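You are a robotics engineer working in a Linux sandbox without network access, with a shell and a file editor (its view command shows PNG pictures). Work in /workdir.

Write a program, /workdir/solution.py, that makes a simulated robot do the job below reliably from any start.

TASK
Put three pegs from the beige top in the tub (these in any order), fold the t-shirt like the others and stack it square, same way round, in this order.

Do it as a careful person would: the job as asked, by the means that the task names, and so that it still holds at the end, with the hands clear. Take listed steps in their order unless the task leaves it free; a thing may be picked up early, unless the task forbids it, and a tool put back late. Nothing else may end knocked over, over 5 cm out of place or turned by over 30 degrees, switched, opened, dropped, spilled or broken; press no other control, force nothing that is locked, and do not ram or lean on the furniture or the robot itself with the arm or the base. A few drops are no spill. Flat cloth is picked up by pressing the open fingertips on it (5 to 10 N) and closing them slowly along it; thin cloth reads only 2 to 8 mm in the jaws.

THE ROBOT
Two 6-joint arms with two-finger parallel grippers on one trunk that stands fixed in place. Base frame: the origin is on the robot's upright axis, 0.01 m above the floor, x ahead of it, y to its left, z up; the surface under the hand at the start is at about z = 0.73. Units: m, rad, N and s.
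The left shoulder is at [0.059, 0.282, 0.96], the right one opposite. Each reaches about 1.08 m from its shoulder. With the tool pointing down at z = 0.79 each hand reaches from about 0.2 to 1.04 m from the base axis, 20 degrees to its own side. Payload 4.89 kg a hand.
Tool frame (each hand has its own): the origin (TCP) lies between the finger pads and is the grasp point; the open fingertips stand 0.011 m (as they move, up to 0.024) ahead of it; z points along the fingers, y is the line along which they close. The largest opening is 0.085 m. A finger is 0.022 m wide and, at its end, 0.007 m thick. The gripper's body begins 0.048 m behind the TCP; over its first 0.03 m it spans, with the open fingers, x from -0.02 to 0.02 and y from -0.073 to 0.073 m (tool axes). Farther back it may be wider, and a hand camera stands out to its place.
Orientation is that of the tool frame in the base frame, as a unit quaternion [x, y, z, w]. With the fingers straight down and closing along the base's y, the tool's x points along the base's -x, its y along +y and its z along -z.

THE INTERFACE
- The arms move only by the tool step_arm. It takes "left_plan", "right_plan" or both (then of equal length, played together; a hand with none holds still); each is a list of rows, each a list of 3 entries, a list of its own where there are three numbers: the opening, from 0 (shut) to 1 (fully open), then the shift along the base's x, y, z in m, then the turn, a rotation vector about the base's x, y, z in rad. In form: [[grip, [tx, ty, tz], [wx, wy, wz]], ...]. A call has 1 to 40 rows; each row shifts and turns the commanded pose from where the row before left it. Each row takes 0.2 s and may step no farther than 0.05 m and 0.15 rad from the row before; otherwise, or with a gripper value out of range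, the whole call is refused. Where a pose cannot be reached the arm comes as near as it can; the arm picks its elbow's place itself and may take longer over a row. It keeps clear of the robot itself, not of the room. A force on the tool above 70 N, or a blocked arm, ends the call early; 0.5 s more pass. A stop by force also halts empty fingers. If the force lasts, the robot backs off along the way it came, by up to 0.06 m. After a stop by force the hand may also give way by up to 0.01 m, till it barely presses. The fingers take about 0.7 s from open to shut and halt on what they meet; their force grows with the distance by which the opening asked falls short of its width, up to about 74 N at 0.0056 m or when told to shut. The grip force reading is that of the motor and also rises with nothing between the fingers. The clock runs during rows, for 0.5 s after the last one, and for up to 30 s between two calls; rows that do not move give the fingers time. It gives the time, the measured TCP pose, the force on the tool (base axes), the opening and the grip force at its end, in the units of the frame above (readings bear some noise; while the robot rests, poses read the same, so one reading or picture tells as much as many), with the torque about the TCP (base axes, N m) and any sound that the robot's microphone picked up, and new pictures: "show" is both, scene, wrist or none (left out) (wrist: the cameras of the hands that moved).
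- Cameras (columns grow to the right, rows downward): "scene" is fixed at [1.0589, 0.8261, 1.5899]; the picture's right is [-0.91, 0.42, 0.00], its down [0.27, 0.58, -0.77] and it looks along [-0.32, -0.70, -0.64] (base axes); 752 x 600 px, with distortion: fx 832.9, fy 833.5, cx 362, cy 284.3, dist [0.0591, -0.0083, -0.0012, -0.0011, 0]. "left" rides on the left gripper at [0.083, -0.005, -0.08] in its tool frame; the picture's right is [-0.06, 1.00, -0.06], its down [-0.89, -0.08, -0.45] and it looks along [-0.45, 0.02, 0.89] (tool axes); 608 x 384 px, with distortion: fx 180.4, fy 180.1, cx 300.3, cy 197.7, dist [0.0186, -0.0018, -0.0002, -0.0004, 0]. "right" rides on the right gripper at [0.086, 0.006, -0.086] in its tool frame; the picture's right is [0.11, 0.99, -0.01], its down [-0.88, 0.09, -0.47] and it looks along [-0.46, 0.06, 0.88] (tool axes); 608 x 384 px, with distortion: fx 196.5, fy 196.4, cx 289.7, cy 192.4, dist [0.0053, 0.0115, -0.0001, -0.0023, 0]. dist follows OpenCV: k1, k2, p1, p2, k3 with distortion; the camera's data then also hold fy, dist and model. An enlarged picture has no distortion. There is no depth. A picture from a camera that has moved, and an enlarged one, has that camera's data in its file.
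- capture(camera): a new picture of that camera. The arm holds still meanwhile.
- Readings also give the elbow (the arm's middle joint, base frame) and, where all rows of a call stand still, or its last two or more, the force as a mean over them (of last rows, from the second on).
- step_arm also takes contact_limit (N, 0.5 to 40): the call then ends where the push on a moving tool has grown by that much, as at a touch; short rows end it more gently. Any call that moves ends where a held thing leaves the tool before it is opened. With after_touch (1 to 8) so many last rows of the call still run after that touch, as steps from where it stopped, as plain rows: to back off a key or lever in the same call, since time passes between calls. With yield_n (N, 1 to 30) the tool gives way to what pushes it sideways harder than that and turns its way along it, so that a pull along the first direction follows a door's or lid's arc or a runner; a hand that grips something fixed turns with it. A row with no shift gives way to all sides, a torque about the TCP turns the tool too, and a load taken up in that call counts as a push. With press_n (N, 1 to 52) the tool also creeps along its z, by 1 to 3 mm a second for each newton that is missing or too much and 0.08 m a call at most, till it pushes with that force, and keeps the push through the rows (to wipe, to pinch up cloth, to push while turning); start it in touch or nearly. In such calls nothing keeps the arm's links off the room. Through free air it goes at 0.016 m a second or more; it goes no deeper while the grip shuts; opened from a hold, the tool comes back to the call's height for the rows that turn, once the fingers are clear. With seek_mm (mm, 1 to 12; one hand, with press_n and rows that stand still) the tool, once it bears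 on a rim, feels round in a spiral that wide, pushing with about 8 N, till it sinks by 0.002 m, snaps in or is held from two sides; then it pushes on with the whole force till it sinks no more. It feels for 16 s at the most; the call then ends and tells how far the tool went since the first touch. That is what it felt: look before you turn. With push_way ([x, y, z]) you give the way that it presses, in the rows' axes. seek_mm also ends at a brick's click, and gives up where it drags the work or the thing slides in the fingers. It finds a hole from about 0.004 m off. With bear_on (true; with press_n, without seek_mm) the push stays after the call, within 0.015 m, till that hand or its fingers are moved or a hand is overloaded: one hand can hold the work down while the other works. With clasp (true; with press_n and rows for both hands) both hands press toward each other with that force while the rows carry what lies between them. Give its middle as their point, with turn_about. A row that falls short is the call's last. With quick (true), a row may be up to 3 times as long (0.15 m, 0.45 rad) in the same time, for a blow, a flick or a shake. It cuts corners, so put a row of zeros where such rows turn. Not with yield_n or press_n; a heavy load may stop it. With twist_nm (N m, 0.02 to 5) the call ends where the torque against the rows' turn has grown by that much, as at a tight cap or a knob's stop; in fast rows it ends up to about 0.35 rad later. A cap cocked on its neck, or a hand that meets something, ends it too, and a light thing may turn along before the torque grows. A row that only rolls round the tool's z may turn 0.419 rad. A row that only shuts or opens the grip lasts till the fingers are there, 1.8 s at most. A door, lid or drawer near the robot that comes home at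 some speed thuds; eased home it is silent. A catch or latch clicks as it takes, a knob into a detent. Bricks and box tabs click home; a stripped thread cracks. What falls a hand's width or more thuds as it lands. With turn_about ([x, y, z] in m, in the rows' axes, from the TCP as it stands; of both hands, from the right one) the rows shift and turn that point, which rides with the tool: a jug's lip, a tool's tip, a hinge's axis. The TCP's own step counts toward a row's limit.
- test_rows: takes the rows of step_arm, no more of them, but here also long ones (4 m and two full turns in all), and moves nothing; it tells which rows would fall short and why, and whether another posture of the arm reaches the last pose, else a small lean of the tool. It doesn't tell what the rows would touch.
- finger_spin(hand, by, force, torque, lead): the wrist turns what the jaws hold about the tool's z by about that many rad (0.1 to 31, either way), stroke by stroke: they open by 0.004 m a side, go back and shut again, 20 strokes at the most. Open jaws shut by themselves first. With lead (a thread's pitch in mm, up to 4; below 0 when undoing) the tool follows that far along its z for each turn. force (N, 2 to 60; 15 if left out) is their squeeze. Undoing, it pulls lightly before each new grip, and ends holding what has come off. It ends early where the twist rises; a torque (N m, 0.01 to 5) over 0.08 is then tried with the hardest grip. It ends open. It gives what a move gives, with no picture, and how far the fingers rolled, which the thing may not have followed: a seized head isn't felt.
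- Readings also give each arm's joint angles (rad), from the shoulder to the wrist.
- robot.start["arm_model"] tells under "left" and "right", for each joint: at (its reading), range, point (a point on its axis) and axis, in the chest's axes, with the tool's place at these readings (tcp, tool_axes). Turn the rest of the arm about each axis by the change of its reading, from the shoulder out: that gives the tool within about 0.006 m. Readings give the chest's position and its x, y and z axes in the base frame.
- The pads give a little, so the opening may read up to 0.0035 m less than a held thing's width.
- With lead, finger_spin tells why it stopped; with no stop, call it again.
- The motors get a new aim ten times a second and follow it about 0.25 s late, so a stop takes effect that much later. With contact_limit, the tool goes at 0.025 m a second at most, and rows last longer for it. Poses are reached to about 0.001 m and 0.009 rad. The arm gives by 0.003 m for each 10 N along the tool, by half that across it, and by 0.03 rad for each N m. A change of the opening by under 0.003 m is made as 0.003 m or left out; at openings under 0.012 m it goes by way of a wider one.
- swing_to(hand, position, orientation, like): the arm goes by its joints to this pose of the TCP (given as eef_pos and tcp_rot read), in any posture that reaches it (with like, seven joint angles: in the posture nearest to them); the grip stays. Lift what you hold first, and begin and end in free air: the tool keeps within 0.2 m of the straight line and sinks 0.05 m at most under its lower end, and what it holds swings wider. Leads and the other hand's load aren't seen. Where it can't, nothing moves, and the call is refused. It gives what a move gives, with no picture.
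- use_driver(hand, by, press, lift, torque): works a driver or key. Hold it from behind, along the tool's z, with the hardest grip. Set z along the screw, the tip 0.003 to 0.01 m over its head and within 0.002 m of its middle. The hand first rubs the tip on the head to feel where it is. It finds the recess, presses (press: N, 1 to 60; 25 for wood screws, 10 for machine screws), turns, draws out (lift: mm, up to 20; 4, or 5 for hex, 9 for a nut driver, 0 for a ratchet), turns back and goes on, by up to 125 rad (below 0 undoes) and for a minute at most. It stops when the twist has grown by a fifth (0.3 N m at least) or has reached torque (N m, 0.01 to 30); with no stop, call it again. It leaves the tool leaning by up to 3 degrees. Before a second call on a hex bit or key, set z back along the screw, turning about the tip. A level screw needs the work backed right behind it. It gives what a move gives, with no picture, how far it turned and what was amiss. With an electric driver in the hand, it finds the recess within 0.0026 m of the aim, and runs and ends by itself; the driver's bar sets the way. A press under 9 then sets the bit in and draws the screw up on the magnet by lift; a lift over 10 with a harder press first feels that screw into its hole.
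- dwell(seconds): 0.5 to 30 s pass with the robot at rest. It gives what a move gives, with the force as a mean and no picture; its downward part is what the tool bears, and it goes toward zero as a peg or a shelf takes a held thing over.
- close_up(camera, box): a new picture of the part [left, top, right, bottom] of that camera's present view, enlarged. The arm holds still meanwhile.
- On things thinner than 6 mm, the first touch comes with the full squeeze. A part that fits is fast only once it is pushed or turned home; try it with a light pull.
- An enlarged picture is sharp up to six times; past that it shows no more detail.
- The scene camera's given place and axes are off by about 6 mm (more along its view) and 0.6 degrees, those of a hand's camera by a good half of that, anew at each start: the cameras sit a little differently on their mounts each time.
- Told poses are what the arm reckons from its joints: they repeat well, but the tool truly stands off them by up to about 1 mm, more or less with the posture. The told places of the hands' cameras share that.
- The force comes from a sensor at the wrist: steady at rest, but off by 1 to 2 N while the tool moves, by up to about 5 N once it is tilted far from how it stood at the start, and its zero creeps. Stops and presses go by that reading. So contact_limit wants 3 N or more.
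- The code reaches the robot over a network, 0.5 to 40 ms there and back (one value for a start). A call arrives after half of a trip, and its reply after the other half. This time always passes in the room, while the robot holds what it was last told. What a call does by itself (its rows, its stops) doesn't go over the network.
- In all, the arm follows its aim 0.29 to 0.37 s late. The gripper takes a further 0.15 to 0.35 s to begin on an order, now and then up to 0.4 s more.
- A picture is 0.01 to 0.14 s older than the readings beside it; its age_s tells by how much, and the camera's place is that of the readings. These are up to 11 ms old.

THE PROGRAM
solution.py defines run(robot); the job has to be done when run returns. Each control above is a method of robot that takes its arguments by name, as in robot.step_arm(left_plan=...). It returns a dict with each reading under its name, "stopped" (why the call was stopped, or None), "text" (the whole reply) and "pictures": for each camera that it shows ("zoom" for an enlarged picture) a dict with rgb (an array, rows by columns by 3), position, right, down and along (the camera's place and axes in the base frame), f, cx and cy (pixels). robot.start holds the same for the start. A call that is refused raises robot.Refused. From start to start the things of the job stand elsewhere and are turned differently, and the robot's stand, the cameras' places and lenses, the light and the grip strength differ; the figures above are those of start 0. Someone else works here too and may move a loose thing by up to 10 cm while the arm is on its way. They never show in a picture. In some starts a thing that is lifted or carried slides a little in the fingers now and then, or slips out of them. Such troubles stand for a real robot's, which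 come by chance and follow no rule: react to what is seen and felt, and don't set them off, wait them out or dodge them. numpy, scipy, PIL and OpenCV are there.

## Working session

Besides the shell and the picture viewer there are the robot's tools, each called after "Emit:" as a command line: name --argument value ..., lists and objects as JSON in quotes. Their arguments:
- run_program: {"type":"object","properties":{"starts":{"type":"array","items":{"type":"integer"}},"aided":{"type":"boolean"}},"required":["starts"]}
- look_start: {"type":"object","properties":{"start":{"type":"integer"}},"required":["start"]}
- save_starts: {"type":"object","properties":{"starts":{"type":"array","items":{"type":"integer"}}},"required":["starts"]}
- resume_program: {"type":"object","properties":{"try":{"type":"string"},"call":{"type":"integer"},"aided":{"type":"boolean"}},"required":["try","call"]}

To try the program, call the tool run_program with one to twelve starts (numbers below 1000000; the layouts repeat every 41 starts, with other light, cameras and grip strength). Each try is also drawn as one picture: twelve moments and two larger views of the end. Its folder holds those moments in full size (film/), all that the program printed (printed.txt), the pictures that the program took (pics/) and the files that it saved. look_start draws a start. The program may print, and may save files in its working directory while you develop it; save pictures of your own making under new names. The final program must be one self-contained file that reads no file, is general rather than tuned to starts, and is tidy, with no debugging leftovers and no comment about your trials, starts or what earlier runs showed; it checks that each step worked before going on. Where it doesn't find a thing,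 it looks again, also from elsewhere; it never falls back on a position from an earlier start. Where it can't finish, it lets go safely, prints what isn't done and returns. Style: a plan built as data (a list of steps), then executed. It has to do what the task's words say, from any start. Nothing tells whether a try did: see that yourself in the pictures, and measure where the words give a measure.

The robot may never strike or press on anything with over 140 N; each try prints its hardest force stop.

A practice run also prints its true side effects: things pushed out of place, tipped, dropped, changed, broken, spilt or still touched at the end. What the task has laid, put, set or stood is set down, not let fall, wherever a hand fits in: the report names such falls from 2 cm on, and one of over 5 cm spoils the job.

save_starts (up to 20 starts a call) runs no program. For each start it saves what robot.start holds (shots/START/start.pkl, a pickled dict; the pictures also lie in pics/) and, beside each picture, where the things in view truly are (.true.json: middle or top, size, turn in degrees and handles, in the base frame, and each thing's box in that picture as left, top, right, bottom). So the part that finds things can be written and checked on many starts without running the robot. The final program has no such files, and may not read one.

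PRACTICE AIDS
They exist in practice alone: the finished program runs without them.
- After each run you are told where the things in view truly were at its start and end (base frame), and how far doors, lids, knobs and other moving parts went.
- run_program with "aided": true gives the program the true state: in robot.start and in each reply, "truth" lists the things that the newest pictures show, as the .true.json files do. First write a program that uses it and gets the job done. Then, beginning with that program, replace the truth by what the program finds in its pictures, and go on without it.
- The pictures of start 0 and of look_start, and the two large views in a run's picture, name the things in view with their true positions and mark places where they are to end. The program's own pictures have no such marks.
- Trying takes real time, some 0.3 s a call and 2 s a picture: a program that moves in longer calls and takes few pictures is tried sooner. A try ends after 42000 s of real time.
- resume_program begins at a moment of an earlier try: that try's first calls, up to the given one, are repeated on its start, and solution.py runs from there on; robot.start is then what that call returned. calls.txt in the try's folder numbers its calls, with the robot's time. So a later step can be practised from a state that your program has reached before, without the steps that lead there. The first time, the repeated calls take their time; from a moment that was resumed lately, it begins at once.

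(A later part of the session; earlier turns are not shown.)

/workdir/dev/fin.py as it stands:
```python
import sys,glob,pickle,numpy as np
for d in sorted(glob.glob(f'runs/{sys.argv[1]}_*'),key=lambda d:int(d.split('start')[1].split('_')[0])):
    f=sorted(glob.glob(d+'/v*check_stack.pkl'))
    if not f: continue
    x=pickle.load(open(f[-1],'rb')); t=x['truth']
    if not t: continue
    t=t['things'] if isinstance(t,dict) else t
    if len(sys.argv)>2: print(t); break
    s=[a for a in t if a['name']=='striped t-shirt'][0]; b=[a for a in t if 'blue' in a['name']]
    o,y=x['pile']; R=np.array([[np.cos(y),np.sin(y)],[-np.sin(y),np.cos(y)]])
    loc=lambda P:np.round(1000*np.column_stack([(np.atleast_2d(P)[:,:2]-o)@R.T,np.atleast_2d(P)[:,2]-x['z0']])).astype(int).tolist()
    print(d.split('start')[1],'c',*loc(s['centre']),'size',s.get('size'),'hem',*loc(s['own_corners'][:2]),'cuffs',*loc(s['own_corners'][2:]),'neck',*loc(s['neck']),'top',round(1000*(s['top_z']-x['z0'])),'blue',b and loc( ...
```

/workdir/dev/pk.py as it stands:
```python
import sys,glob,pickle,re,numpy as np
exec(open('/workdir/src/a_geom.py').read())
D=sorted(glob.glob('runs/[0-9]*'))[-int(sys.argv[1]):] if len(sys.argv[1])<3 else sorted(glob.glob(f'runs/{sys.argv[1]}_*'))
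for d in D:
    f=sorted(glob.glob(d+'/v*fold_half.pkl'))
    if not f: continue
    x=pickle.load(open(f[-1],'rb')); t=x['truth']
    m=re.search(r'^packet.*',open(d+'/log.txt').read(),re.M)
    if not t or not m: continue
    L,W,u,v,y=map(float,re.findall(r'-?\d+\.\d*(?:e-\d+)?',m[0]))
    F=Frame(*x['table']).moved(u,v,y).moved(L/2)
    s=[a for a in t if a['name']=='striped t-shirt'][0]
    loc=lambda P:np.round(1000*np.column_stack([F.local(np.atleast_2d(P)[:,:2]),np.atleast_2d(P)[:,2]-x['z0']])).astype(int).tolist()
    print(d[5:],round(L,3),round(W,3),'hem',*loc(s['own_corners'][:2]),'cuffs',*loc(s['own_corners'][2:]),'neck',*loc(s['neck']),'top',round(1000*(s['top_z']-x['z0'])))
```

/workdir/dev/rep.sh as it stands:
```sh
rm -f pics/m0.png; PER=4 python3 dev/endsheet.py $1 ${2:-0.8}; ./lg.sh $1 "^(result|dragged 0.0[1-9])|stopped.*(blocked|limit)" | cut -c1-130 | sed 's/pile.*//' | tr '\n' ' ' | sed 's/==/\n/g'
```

Emit:
run_program --starts '[125,136,137,141,142,138,140,95,133,131,139,128]' --aided true

```text
start 125: the program ran to its end; ended at 331 s after 175 calls; force stops 0; side effects: none; picture: runs/096_start125/film.png
truly, at the start (base frame, m): peg middle [0.736, 0.294, 0.745], turned -74.0 degrees; shirt tub top [0.849, 0.237, 0.744], turned -73.0 degrees; peg middle [0.755, 0.113, 0.745], turned -112.0 degrees; peg middle [0.692, 0.266, 0.745], turned -59.0 degrees; striped t-shirt middle [0.856, -0.065, 0.742], its own corners (two of the hem, then the upper outer ends) [[0.652, 0.033, 0.742], [0.703, -0.231, 0.745], [0.982, -0.253, 0.743], [0.902, 0.157, 0.743]], the middle of its top edge [1.014, -0.034, 0.742], 100% lying open; tub middle [0.849, 0.237, 0.756], turned -73.0 degrees; folded blue t-shirt middle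 [0.807, -0.353, 0.769]; folded green t-shirt middle [0.813, -0.359, 0.75]
truly, at the end (base frame, m): peg middle [0.874, 0.242, 0.749], turned -74.0 degrees; shirt tub top [0.849, 0.237, 0.744], turned -73.0 degrees; peg middle [0.853, 0.236, 0.749], turned -74.0 degrees; peg middle [0.83, 0.23, 0.749], turned -73.0 degrees; striped t-shirt middle [0.799, -0.354, 0.795], its own corners (two of the hem, then the upper outer ends) [[0.882, -0.342, 0.799], [0.876, -0.382, 0.79], [0.824, -0.359, 0.79], [0.791, -0.4, 0.794]], the middle of its top edge [0.877, -0.344, 0.806], 24% lying open; folded blue t-shirt middle [0.806, -0.353, 0.768]
The shirt is stacked, its edges within 6 mm of the pile's.

start 136: the program ran to its end; ended at 384 s after 197 calls; force stops 0; side effects: none; picture: runs/096_start136/film.png
truly, at the start (base frame, m): peg middle [0.743, 0.136, 0.742], turned -85.0 degrees; shirt tub top [0.875, 0.042, 0.741], turned -90.0 degrees; peg middle [0.761, -0.017, 0.742], turned -129.0 degrees; peg middle [0.786, 0.084, 0.742], turned -75.0 degrees; striped t-shirt middle [0.818, -0.247, 0.741], its own corners (two of the hem, then the upper outer ends) [[0.645, -0.099, 0.739], [0.632, -0.368, 0.741], [0.899, -0.454, 0.74], [0.893, -0.163, 0.758]], the middle of its top edge [0.978, -0.248, 0.739], 98% lying open; folded blue t-shirt middle [0.707, -0.494, 0.767]; tub middle [0.875, 0.042, 0.752], turned -90.0 degrees; folded green t-shirt middle [0.713, -0.501, 0.747]
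truly, at the end (base frame, m): peg middle [0.901, 0.041, 0.746], turned -91.0 degrees; shirt tub top [0.876, 0.042, 0.741], turned -90.0 degrees; peg middle [0.879, 0.04, 0.746], turned -90.0 degrees; peg middle [0.856, 0.042, 0.746], turned -90.0 degrees; striped t-shirt middle [0.692, -0.497, 0.79], its own corners (two of the hem, then the upper outer ends) [[0.811, -0.463, 0.777], [0.763, -0.524, 0.789], [0.71, -0.49, 0.787], [0.683, -0.52, 0.795]], the middle of its top edge [0.774, -0.516, 0.799], 26% lying open; folded blue t-shirt middle [0.707, -0.494, 0.766]; folded green t-shirt middle [0.713, -0.501, 0.747]
The shirt is stacked, its edges within 8 mm of the pile's.

start 137: the program ran to its end; ended at 329 s after 174 calls; force stops 0; side effects: none; picture: runs/096_start137/film.png
truly, at the start (base frame, m): peg middle [0.746, 0.271, 0.744], turned -87.0 degrees; shirt tub top [0.857, 0.244, 0.743], turned -67.0 degrees; peg middle [0.664, 0.209, 0.744], turned -84.0 degrees; peg middle [0.75, 0.185, 0.744], turned -122.0 degrees; striped t-shirt middle [0.865, -0.064, 0.742], its own corners (two of the hem, then the upper outer ends) [[0.666, 0.044, 0.741], [0.709, -0.221, 0.742], [0.99, -0.248, 0.741], [0.891, 0.014, 0.763]], the middle of its top edge [1.022, -0.029, 0.74], 97% lying open; tub middle [0.857, 0.244, 0.754], turned -67.0 degrees
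truly, at the end (base frame, m): peg middle [0.882, 0.253, 0.747], turned -68.0 degrees; shirt tub top [0.857, 0.244, 0.743], turned -67.0 degrees; peg middle [0.863, 0.246, 0.747], turned -68.0 degrees; peg middle [0.839, 0.234, 0.747], turned -67.0 degrees; striped t-shirt middle [0.878, -0.416, 0.795], its own corners (two of the hem, then the upper outer ends) [[0.952, -0.354, 0.795], [0.946, -0.405, 0.787], [0.894, -0.42, 0.782], [0.881, -0.447, 0.806]], the middle of its top edge [0.955, -0.395, 0.803], 25% lying open
The shirt is stacked, its edges within 6 mm of the pile's.

start 141: the program ran to its end; ended at 361 s after 179 calls; force stops 0; side effects: none; picture: runs/096_start141/film.png
truly, at the start (base frame, m): peg middle [0.774, -0.02, 0.745], turned -108.0 degrees; shirt tub top [0.886, 0.055, 0.745], turned -101.0 degrees; peg middle [0.786, 0.127, 0.745], turned -103.0 degrees; peg middle [0.72, -0.012, 0.745], turned -88.0 degrees; striped t-shirt middle [0.826, -0.226, 0.744], its own corners (two of the hem, then the upper outer ends) [[0.651, -0.094, 0.742], [0.646, -0.362, 0.743], [0.818, -0.316, 0.759], [0.923, -0.025, 0.743]], the middle of its top edge [0.988, -0.237, 0.743], 95% lying open; tub middle [0.886, 0.055, 0.757], turned -101.0 degrees
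truly, at the end (base frame, m): peg middle [0.917, 0.047, 0.749], turned -107.0 degrees; shirt tub top [0.886, 0.055, 0.745], turned -101.0 degrees; peg middle [0.891, 0.057, 0.749], turned -102.0 degrees; peg middle [0.866, 0.061, 0.749], turned -102.0 degrees; striped t-shirt middle [0.842, -0.564, 0.794], its own corners (two of the hem, then the upper outer ends) [[0.87, -0.632, 0.795], [0.839, -0.645, 0.795], [0.859, -0.569, 0.792], [0.815, -0.576, 0.792]], the middle of its top edge [0.865, -0.648, 0.796], 27% lying open
The shirt is stacked, its edges within 6 mm of the pile's.

start 142: the program ran to its end; ended at 390 s after 195 calls; force stops 0; side effects: none; picture: runs/096_start142/film.png
truly, at the start (base frame, m): peg middle [0.704, 0.102, 0.739], turned -94.0 degrees; shirt tub top [0.892, 0.086, 0.737], turned -111.0 degrees; peg middle [0.755, 0.018, 0.739], turned -101.0 degrees; peg middle [0.783, 0.165, 0.739], turned -97.0 degrees; striped t-shirt middle [0.838, -0.217, 0.736], its own corners (two of the hem, then the upper outer ends) [[0.658, -0.079, 0.736], [0.653, -0.348, 0.738], [0.922, -0.427, 0.737], [0.929, -0.009, 0.737]], the middle of its top edge [0.998, -0.219, 0.735], 100% lying open; tub middle [0.892, 0.086, 0.748], turned -111.0 degrees; folded blue t-shirt middle [0.807, -0.579, 0.763]
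truly, at the end (base frame, m): peg middle [0.914, 0.078, 0.742], turned -112.0 degrees; shirt tub top [0.892, 0.085, 0.737], turned -111.0 degrees; peg middle [0.896, 0.083, 0.742], turned -111.0 degrees; peg middle [0.873, 0.092, 0.742], turned -111.0 degrees; striped t-shirt middle [0.794, -0.582, 0.788], its own corners (two of the hem, then the upper outer ends) [[0.888, -0.561, 0.782], [0.863, -0.596, 0.784], [0.777, -0.644, 0.782], [0.806, -0.571, 0.778]], the middle of its top edge [0.869, -0.586, 0.797], 25% lying open
The shirt is stacked, its edges within 8 mm of the pile's.

start 138: the program ran to its end; ended at 378 s after 183 calls; force stops 0; side effects: none; picture: runs/096_start138/film.png
truly, at the start (base frame, m): peg middle [0.676, 0.074, 0.74], turned -80.0 degrees; shirt tub top [0.874, 0.161, 0.74], turned -72.0 degrees; peg middle [0.761, 0.203, 0.74], turned -92.0 degrees; peg middle [0.735, 0.033, 0.74], turned -111.0 degrees; striped t-shirt middle [0.846, -0.144, 0.739], its own corners (two of the hem, then the upper outer ends) [[0.659, -0.019, 0.737], [0.682, -0.287, 0.74], [0.959, -0.336, 0.738], [0.83, -0.074, 0.749]], the middle of its top edge [1.009, -0.121, 0.737], 95% lying open; tub middle [0.874, 0.161, 0.75], turned -72.0 degrees
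truly, at the end (base frame, m): peg middle [0.9, 0.167, 0.744], turned -72.0 degrees; shirt tub top [0.874, 0.161, 0.74], turned -72.0 degrees; peg middle [0.879, 0.16, 0.744], turned -72.0 degrees; peg middle [0.855, 0.154, 0.744], turned -72.0 degrees; striped t-shirt middle [0.861, -0.507, 0.79], its own corners (two of the hem, then the upper outer ends) [[0.864, -0.417, 0.796], [0.927, -0.438, 0.779], [0.839, -0.493, 0.787], [0.91, -0.517, 0.791]], the middle of its top edge [0.902, -0.43, 0.797], 25% lying open
The shirt is stacked, its edges within 14 mm of the pile's.

start 140: the program ran to its end; ended at 323 s after 174 calls; force stops 0; side effects: none; picture: runs/096_start140/film.png
truly, at the start (base frame, m): peg middle [0.692, 0.046, 0.749], turned -64.0 degrees; shirt tub top [0.888, 0.16, 0.748], turned -97.0 degrees; peg middle [0.762, 0.155, 0.749], turned -92.0 degrees; peg middle [0.796, 0.067, 0.749], turned -92.0 degrees; striped t-shirt middle [0.875, -0.132, 0.747], its own corners (two of the hem, then the upper outer ends) [[0.682, -0.02, 0.746], [0.71, -0.287, 0.748], [0.926, -0.225, 0.769], [0.944, 0.081, 0.747]], the middle of its top edge [1.035, -0.121, 0.745], 100% lying open; folded blue t-shirt middle [0.899, -0.452, 0.773]; folded green t-shirt middle [0.9, -0.46, 0.753]; tub middle [0.888, 0.16, 0.76], turned -97.0 degrees
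truly, at the end (base frame, m): peg middle [0.915, 0.158, 0.753], turned -97.0 degrees; shirt tub top [0.889, 0.16, 0.748], turned -97.0 degrees; peg middle [0.893, 0.157, 0.753], turned -97.0 degrees; peg middle [0.867, 0.162, 0.753], turned -97.0 degrees; striped t-shirt middle [0.895, -0.443, 0.799], its own corners (two of the hem, then the upper outer ends) [[0.971, -0.471, 0.794], [0.957, -0.532, 0.785], [0.926, -0.444, 0.796], [0.861, -0.474, 0.8]], the middle of its top edge [0.956, -0.488, 0.809], 28% lying open
The shirt is stacked, its edges within 10 mm of the pile's.

start 95: the program ran to its end; ended at 371 s after 186 calls; force stops 0; side effects: none; picture: runs/096_start95/film.png
truly, at the start (base frame, m): peg middle [0.743, 0.136, 0.742], turned -85.0 degrees; shirt tub top [0.875, 0.042, 0.741], turned -90.0 degrees; peg middle [0.761, -0.017, 0.742], turned -129.0 degrees; peg middle [0.786, 0.084, 0.742], turned -75.0 degrees; striped t-shirt middle [0.818, -0.247, 0.741], its own corners (two of the hem, then the upper outer ends) [[0.645, -0.099, 0.739], [0.632, -0.368, 0.741], [0.899, -0.454, 0.74], [0.893, -0.163, 0.758]], the middle of its top edge [0.978, -0.248, 0.739], 98% lying open; folded blue t-shirt middle [0.707, -0.494, 0.767]; folded green t-shirt middle [0.713, -0.501, 0.747]; tub middle [0.875, 0.042, 0.752], turned -90.0 degrees
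truly, at the end (base frame, m): peg middle [0.901, 0.039, 0.746], turned -90.0 degrees; shirt tub top [0.875, 0.042, 0.741], turned -90.0 degrees; peg middle [0.879, 0.039, 0.746], turned -90.0 degrees; peg middle [0.854, 0.04, 0.746], turned -90.0 degrees; striped t-shirt middle [0.693, -0.499, 0.79], its own corners (two of the hem, then the upper outer ends) [[0.786, -0.473, 0.792], [0.76, -0.53, 0.792], [0.723, -0.502, 0.789], [0.673, -0.524, 0.795]], the middle of its top edge [0.775, -0.504, 0.798], 26% lying open; folded blue t-shirt middle [0.707, -0.494, 0.766]; folded green t-shirt middle [0.713, -0.501, 0.747]
The shirt is stacked, its edges within 11 mm of the pile's.

start 133: the program ran to its end; ended at 380 s after 194 calls; force stops 0; side effects: none; picture: runs/096_start133/film.png
truly, at the start (base frame, m): peg middle [0.801, 0.039, 0.75], turned -108.0 degrees; shirt tub top [0.868, 0.173, 0.75], turned -89.0 degrees; peg middle [0.767, 0.197, 0.75], turned -81.0 degrees; peg middle [0.742, 0.03, 0.75], turned -131.0 degrees; striped t-shirt middle [0.865, -0.137, 0.748], its own corners (two of the hem, then the upper outer ends) [[0.668, -0.029, 0.748], [0.709, -0.295, 0.748], [0.966, -0.33, 0.752], [0.927, 0.081, 0.748]], the middle of its top edge [1.022, -0.119, 0.747], 100% lying open; folded blue t-shirt middle [0.768, -0.394, 0.775]; tub middle [0.868, 0.173, 0.762], turned -89.0 degrees; folded green t-shirt middle [0.774, -0.4, 0.755]
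truly, at the end (base frame, m): peg middle [0.894, 0.176, 0.754], turned -90.0 degrees; shirt tub top [0.868, 0.173, 0.75], turned -89.0 degrees; peg middle [0.871, 0.175, 0.754], turned -90.0 degrees; peg middle [0.847, 0.174, 0.754], turned -88.0 degrees; striped t-shirt middle [0.765, -0.391, 0.802], its own corners (two of the hem, then the upper outer ends) [[0.848, -0.402, 0.811], [0.853, -0.44, 0.796], [0.744, -0.423, 0.799], [0.776, -0.351, 0.795]], the middle of its top edge [0.835, -0.409, 0.819], 24% lying open; folded blue t-shirt middle [0.768, -0.393, 0.774]; folded green t-shirt middle [0.774, -0.4, 0.755]
The shirt is stacked, its edges within 10 mm of the pile's.

start 131: the program ran to its end; ended at 402 s after 198 calls; force stops 0; side effects: none; picture: runs/096_start131/film.png
truly, at the start (base frame, m): peg middle [0.672, 0.221, 0.755], turned -74.0 degrees; shirt tub top [0.817, 0.378, 0.754], turned -71.0 degrees; peg middle [0.714, 0.409, 0.755], turned -82.0 degrees; peg middle [0.744, 0.278, 0.755], turned -116.0 degrees; striped t-shirt middle [0.88, 0.078, 0.753], its own corners (two of the hem, then the upper outer ends) [[0.667, 0.154, 0.751], [0.749, -0.103, 0.754], [1.03, -0.089, 0.752], [0.866, 0.228, 0.779]], the middle of its top edge [1.031, 0.133, 0.751], 100% lying open; tub middle [0.817, 0.378, 0.766], turned -71.0 degrees
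truly, at the end (base frame, m): peg middle [0.841, 0.385, 0.759], turned -72.0 degrees; shirt tub top [0.818, 0.378, 0.754], turned -71.0 degrees; peg middle [0.821, 0.379, 0.759], turned -71.0 degrees; peg middle [0.798, 0.372, 0.759], turned -70.0 degrees; striped t-shirt middle [0.876, -0.28, 0.805], its own corners (two of the hem, then the upper outer ends) [[0.871, -0.166, 0.798], [0.944, -0.237, 0.79], [0.896, -0.26, 0.8], [0.914, -0.3, 0.808]], the middle of its top edge [0.899, -0.194, 0.804], 26% lying open
The shirt is stacked, its edges within 7 mm of the pile's.

start 139: the program ran to its end; ended at 314 s after 162 calls; force stops 0; side effects: none; picture: runs/096_start139/film.png
truly, at the start (base frame, m): peg middle [0.752, 0.281, 0.753], turned -72.0 degrees; shirt tub top [0.862, 0.243, 0.752], turned -76.0 degrees; peg middle [0.721, 0.102, 0.753], turned -88.0 degrees; peg middle [0.705, 0.239, 0.753], turned -77.0 degrees; striped t-shirt middle [0.866, -0.06, 0.751], its own corners (two of the hem, then the upper outer ends) [[0.664, 0.039, 0.749], [0.712, -0.226, 0.751], [0.937, -0.198, 0.781], [0.917, 0.16, 0.75]], the middle of its top edge [1.025, -0.034, 0.749], 100% lying open; folded blue t-shirt middle [0.84, -0.391, 0.777]; folded green t-shirt middle [0.848, -0.387, 0.757]; tub middle [0.862, 0.243, 0.763], turned -76.0 degrees
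truly, at the end (base frame, m): peg middle [0.887, 0.249, 0.757], turned -74.0 degrees; shirt tub top [0.862, 0.243, 0.752], turned -76.0 degrees; peg middle [0.867, 0.244, 0.757], turned -76.0 degrees; peg middle [0.842, 0.239, 0.757], turned -76.0 degrees; striped t-shirt middle [0.838, -0.409, 0.8], its own corners (two of the hem, then the upper outer ends) [[0.844, -0.313, 0.793], [0.9, -0.363, 0.8], [0.843, -0.398, 0.791], [0.886, -0.416, 0.801]], the middle of its top edge [0.872, -0.326, 0.794], 28% lying open
The shirt is stacked, its edges within 8 mm of the pile's.

start 128: the program ran to its end; ended at 372 s after 187 calls; force stops 0; side effects: none; picture: runs/096_start128/film.png
truly, at the start (base frame, m): peg middle [0.754, 0.026, 0.755], turned -99.0 degrees; shirt tub top [0.874, 0.124, 0.754], turned -97.0 degrees; peg middle [0.705, 0.074, 0.755], turned -79.0 degrees; peg middle [0.769, 0.179, 0.755], turned -67.0 degrees; striped t-shirt middle [0.848, -0.172, 0.752], its own corners (two of the hem, then the upper outer ends) [[0.663, -0.054, 0.762], [0.672, -0.313, 0.755], [0.945, -0.377, 0.753], [0.926, 0.041, 0.752]], the middle of its top edge [1.008, -0.164, 0.752], 100% lying open; folded blue t-shirt middle [0.746, -0.5, 0.779]; folded green t-shirt middle [0.747, -0.508, 0.759]; tub middle [0.874, 0.124, 0.766], turned -97.0 degrees
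truly, at the end (base frame, m): peg middle [0.899, 0.123, 0.759], turned -98.0 degrees; shirt tub top [0.875, 0.125, 0.754], turned -97.0 degrees; peg middle [0.879, 0.124, 0.759], turned -98.0 degrees; peg middle [0.855, 0.129, 0.759], turned -97.0 degrees; striped t-shirt middle [0.743, -0.492, 0.804], its own corners (two of the hem, then the upper outer ends) [[0.809, -0.517, 0.799], [0.786, -0.564, 0.8], [0.782, -0.474, 0.801], [0.732, -0.513, 0.805]], the middle of its top edge [0.81, -0.547, 0.793], 25% lying open; folded blue t-shirt middle [0.746, -0.5, 0.778]; folded green t-shirt middle [0.747, -0.508, 0.759]
The shirt is stacked, its edges within 8 mm of the pile's.
```

```bash
cd /workdir && rm -f pics/m0.png; bash dev/rep.sh 096; python3 dev/pk.py 096; python3 dev/fin.py 096
```

```text
 95 The shirt is stacked, its edges within 11 mm of the  result [0.172 0.153] [ 4. -5. 11. -3.] -0.06  
 125 The shirt is stacked, its edges within 6 mm of the  dragged 0.0108 result [0.166 0.141] [ 2. -6. -2. -2.] -0.01  
 128 The shirt is stacked, its edges within 8 mm of the  result [0.183 0.141] [ 7.  8. -5. -0.] 0.01  
 131 The shirt is stacked, its edges within 7 mm of the  result [0.18  0.146] [ 7.  2. -4.  2.] 0.02  
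 133 The shirt is stacked, its edges within 10 mm of the  result [0.184 0.133] [ 4. 10. -8. -1.] -0.02  
 136 The shirt is stacked, its edges within 8 mm of the  dragged 0.0929 result [0.185 0.143] [ 6.  8.  2. -3.] 0.04  
 137 The shirt is stacked, its edges within 6 mm of the  result [0.176 0.145] [ 5.  4.  6. -5.] -0.04  
 138 The shirt is stacked, its edges within 14 mm of the  result [0.181 0.147] [14.  2.  6. -1.] -0.08  
 139 The shirt is stacked, its edges within 8 mm of the  result [0.171 0.15 ] [ 1. -1.  8.  3.] -0.08  
 140 The shirt is stacked, its edges within 10 mm of the  result [0.186 0.155] [10.  7.  4.  4.] 0.0  
 141 The shirt is stacked, its edges within 6 mm of the  result [0.167 0.154] [ 5. -2.  5.  6.] 0.01  
 142 The shirt is stacked, its edges within 8 mm of the  result [0.179 0.141] [ 8.  7.  3. -1.] -0.09  096_start125 0.162 0.151 hem [73, 28, 14] [61, -36, 9] cuffs [26, -5, 4] [-7, -47, 16] neck [74, 16, 13] top 38
096_start128 0.177 0.149 hem [50, 27, 12] [55, -31, 7] cuffs [14, 38, 14] [0, -19, 9] neck [84, 6, 3] top 42
096_start131 0.173 0.164 hem [79, 57, 13] [54, -45, 10] cuffs [28, -5, 5] [-3, -40, 15] neck [80, 21, 5] top 39
096_start133 0.16 0.144 hem [61, 26, 9] [62, -16, 11] cuffs [-21, -34, 5] [-5, 46, 9] neck [70, 3, 7] top 38
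096_start136 0.166 0.18 hem [84, 95, 10] [60, -55, 10] cuffs [12, 0, 5] [-12, -29, 17] neck [77, -5, 8] top 40
096_start137 0.171 0.157 hem [68, 46, 15] [45, -28, 12] cuffs [8, -21, 4] [-17, -31, 30] neck [72, -4, 9] top 45
096_start138 0.174 0.15 hem [67, 29, 10] [58, -31, 15] cuffs [-6, 26, 14] [-2, -44, 15] neck [73, -1, 12] top 40
096_start139 0.167 0.152 hem [62, 35, 6] [51, -35, 11] cuffs [8, -6, 4] [-1, -44, 17] neck [72, 3, 7] top 37
096_start140 0.172 0.16 hem [63, 38, 7] [61, -19, 16] cuffs [22, 25, 13] [-10, -44, 19] neck [71, 10, 12] top 35
096_start141 0.168 0.156 hem [49, 27, 7] [64, -28, 14] cuffs [-6, 13, 4] [-5, -26, 16] neck [77, 10, 12] top 40
096_start142 0.161 0.155 hem [64, 34, 14] [51, -27, 14] cuffs [-21, -67, 9] [2, 11, 4] neck [75, 3, 10] top 42
096_start95 0.171 0.158 hem [61, 38, 14] [49, -24, 11] cuffs [23, -4, 4] [-22, -28, 19] neck [73, 10, 8] top 31
95 c [-13, -4, 52] size None hem [76, 34, 54] [58, -26, 54] cuffs [17, -3, 51] [-29, -32, 57] neck [69, 2, 60] top 76 blue [[0, 2, 28]]
125 c [-6, -1, 55] size None hem [76, 17, 59] [73, -23, 50] cuffs [19, -4, 50] [-11, -47, 54] neck [71, 15, 66] top 82 blue [[1, 1, 28]]
128 c [-8, 4, 55] size None hem [58, 30, 50] [73, -20, 51] cuffs [9, 44, 52] [-2, -19, 56] neck [79, 9, 44] top 78 blue [[0, 0, 29]]
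131 c [-10, 0, 56] size None hem [89, 56, 49] [59, -41, 41] cuffs [17, -9, 51] [-11, -43, 59] neck [77, 19, 55] top 89 blue [[1, 1, 29]]
133 c [-3, 2, 57] size None hem [80, 6, 66] [92, -30, 51] cuffs [-18, -33, 54] [0, 44, 50] neck [69, -3, 74] top 83 blue [[0, 1, 29]]
136 c [-13, -5, 53] size None hem [98, 48, 40] [61, -20, 52] cuffs [3, 5, 50] [-18, -29, 58] neck [71, -10, 62] top 73 blue [[1, 0, 29]]
137 c [-10, -5, 56] size None hem [81, 29, 56] [58, -17, 48] cuffs [4, -14, 43] [-17, -35, 67] neck [70, -11, 64] top 80 blue [[1, 0, 28]]
138 c [-15, 0, 54] size None hem [69, 33, 60] [74, -33, 43] cuffs [-11, 26, 51] [-5, -49, 55] neck [72, -7, 61] top 88 blue []
139 c [-17, -4, 52] size None hem [73, 30, 45] [50, -41, 52] cuffs [-5, -4, 43] [-4, -50, 53] neck [72, -1, 46] top 73 blue [[0, 2, 28]]
140 c [-8, 2, 55] size None hem [66, 34, 50] [98, -19, 41] cuffs [15, 22, 52] [-11, -44, 56] neck [67, 12, 65] top 77 blue [[-1, -1, 28]]
141 c [-15, 3, 53] size None hem [56, 20, 54] [64, -13, 54] cuffs [-8, 19, 51] [-8, -25, 51] neck [71, 12, 55] top 74 blue [[1, 2, 28]]
142 c [-11, -3, 54] size None hem [82, 20, 48] [58, -16, 50] cuffs [-27, -65, 48] [0, 8, 44] neck [64, -6, 63] top 75 blue [[2, 0, 28]]
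```

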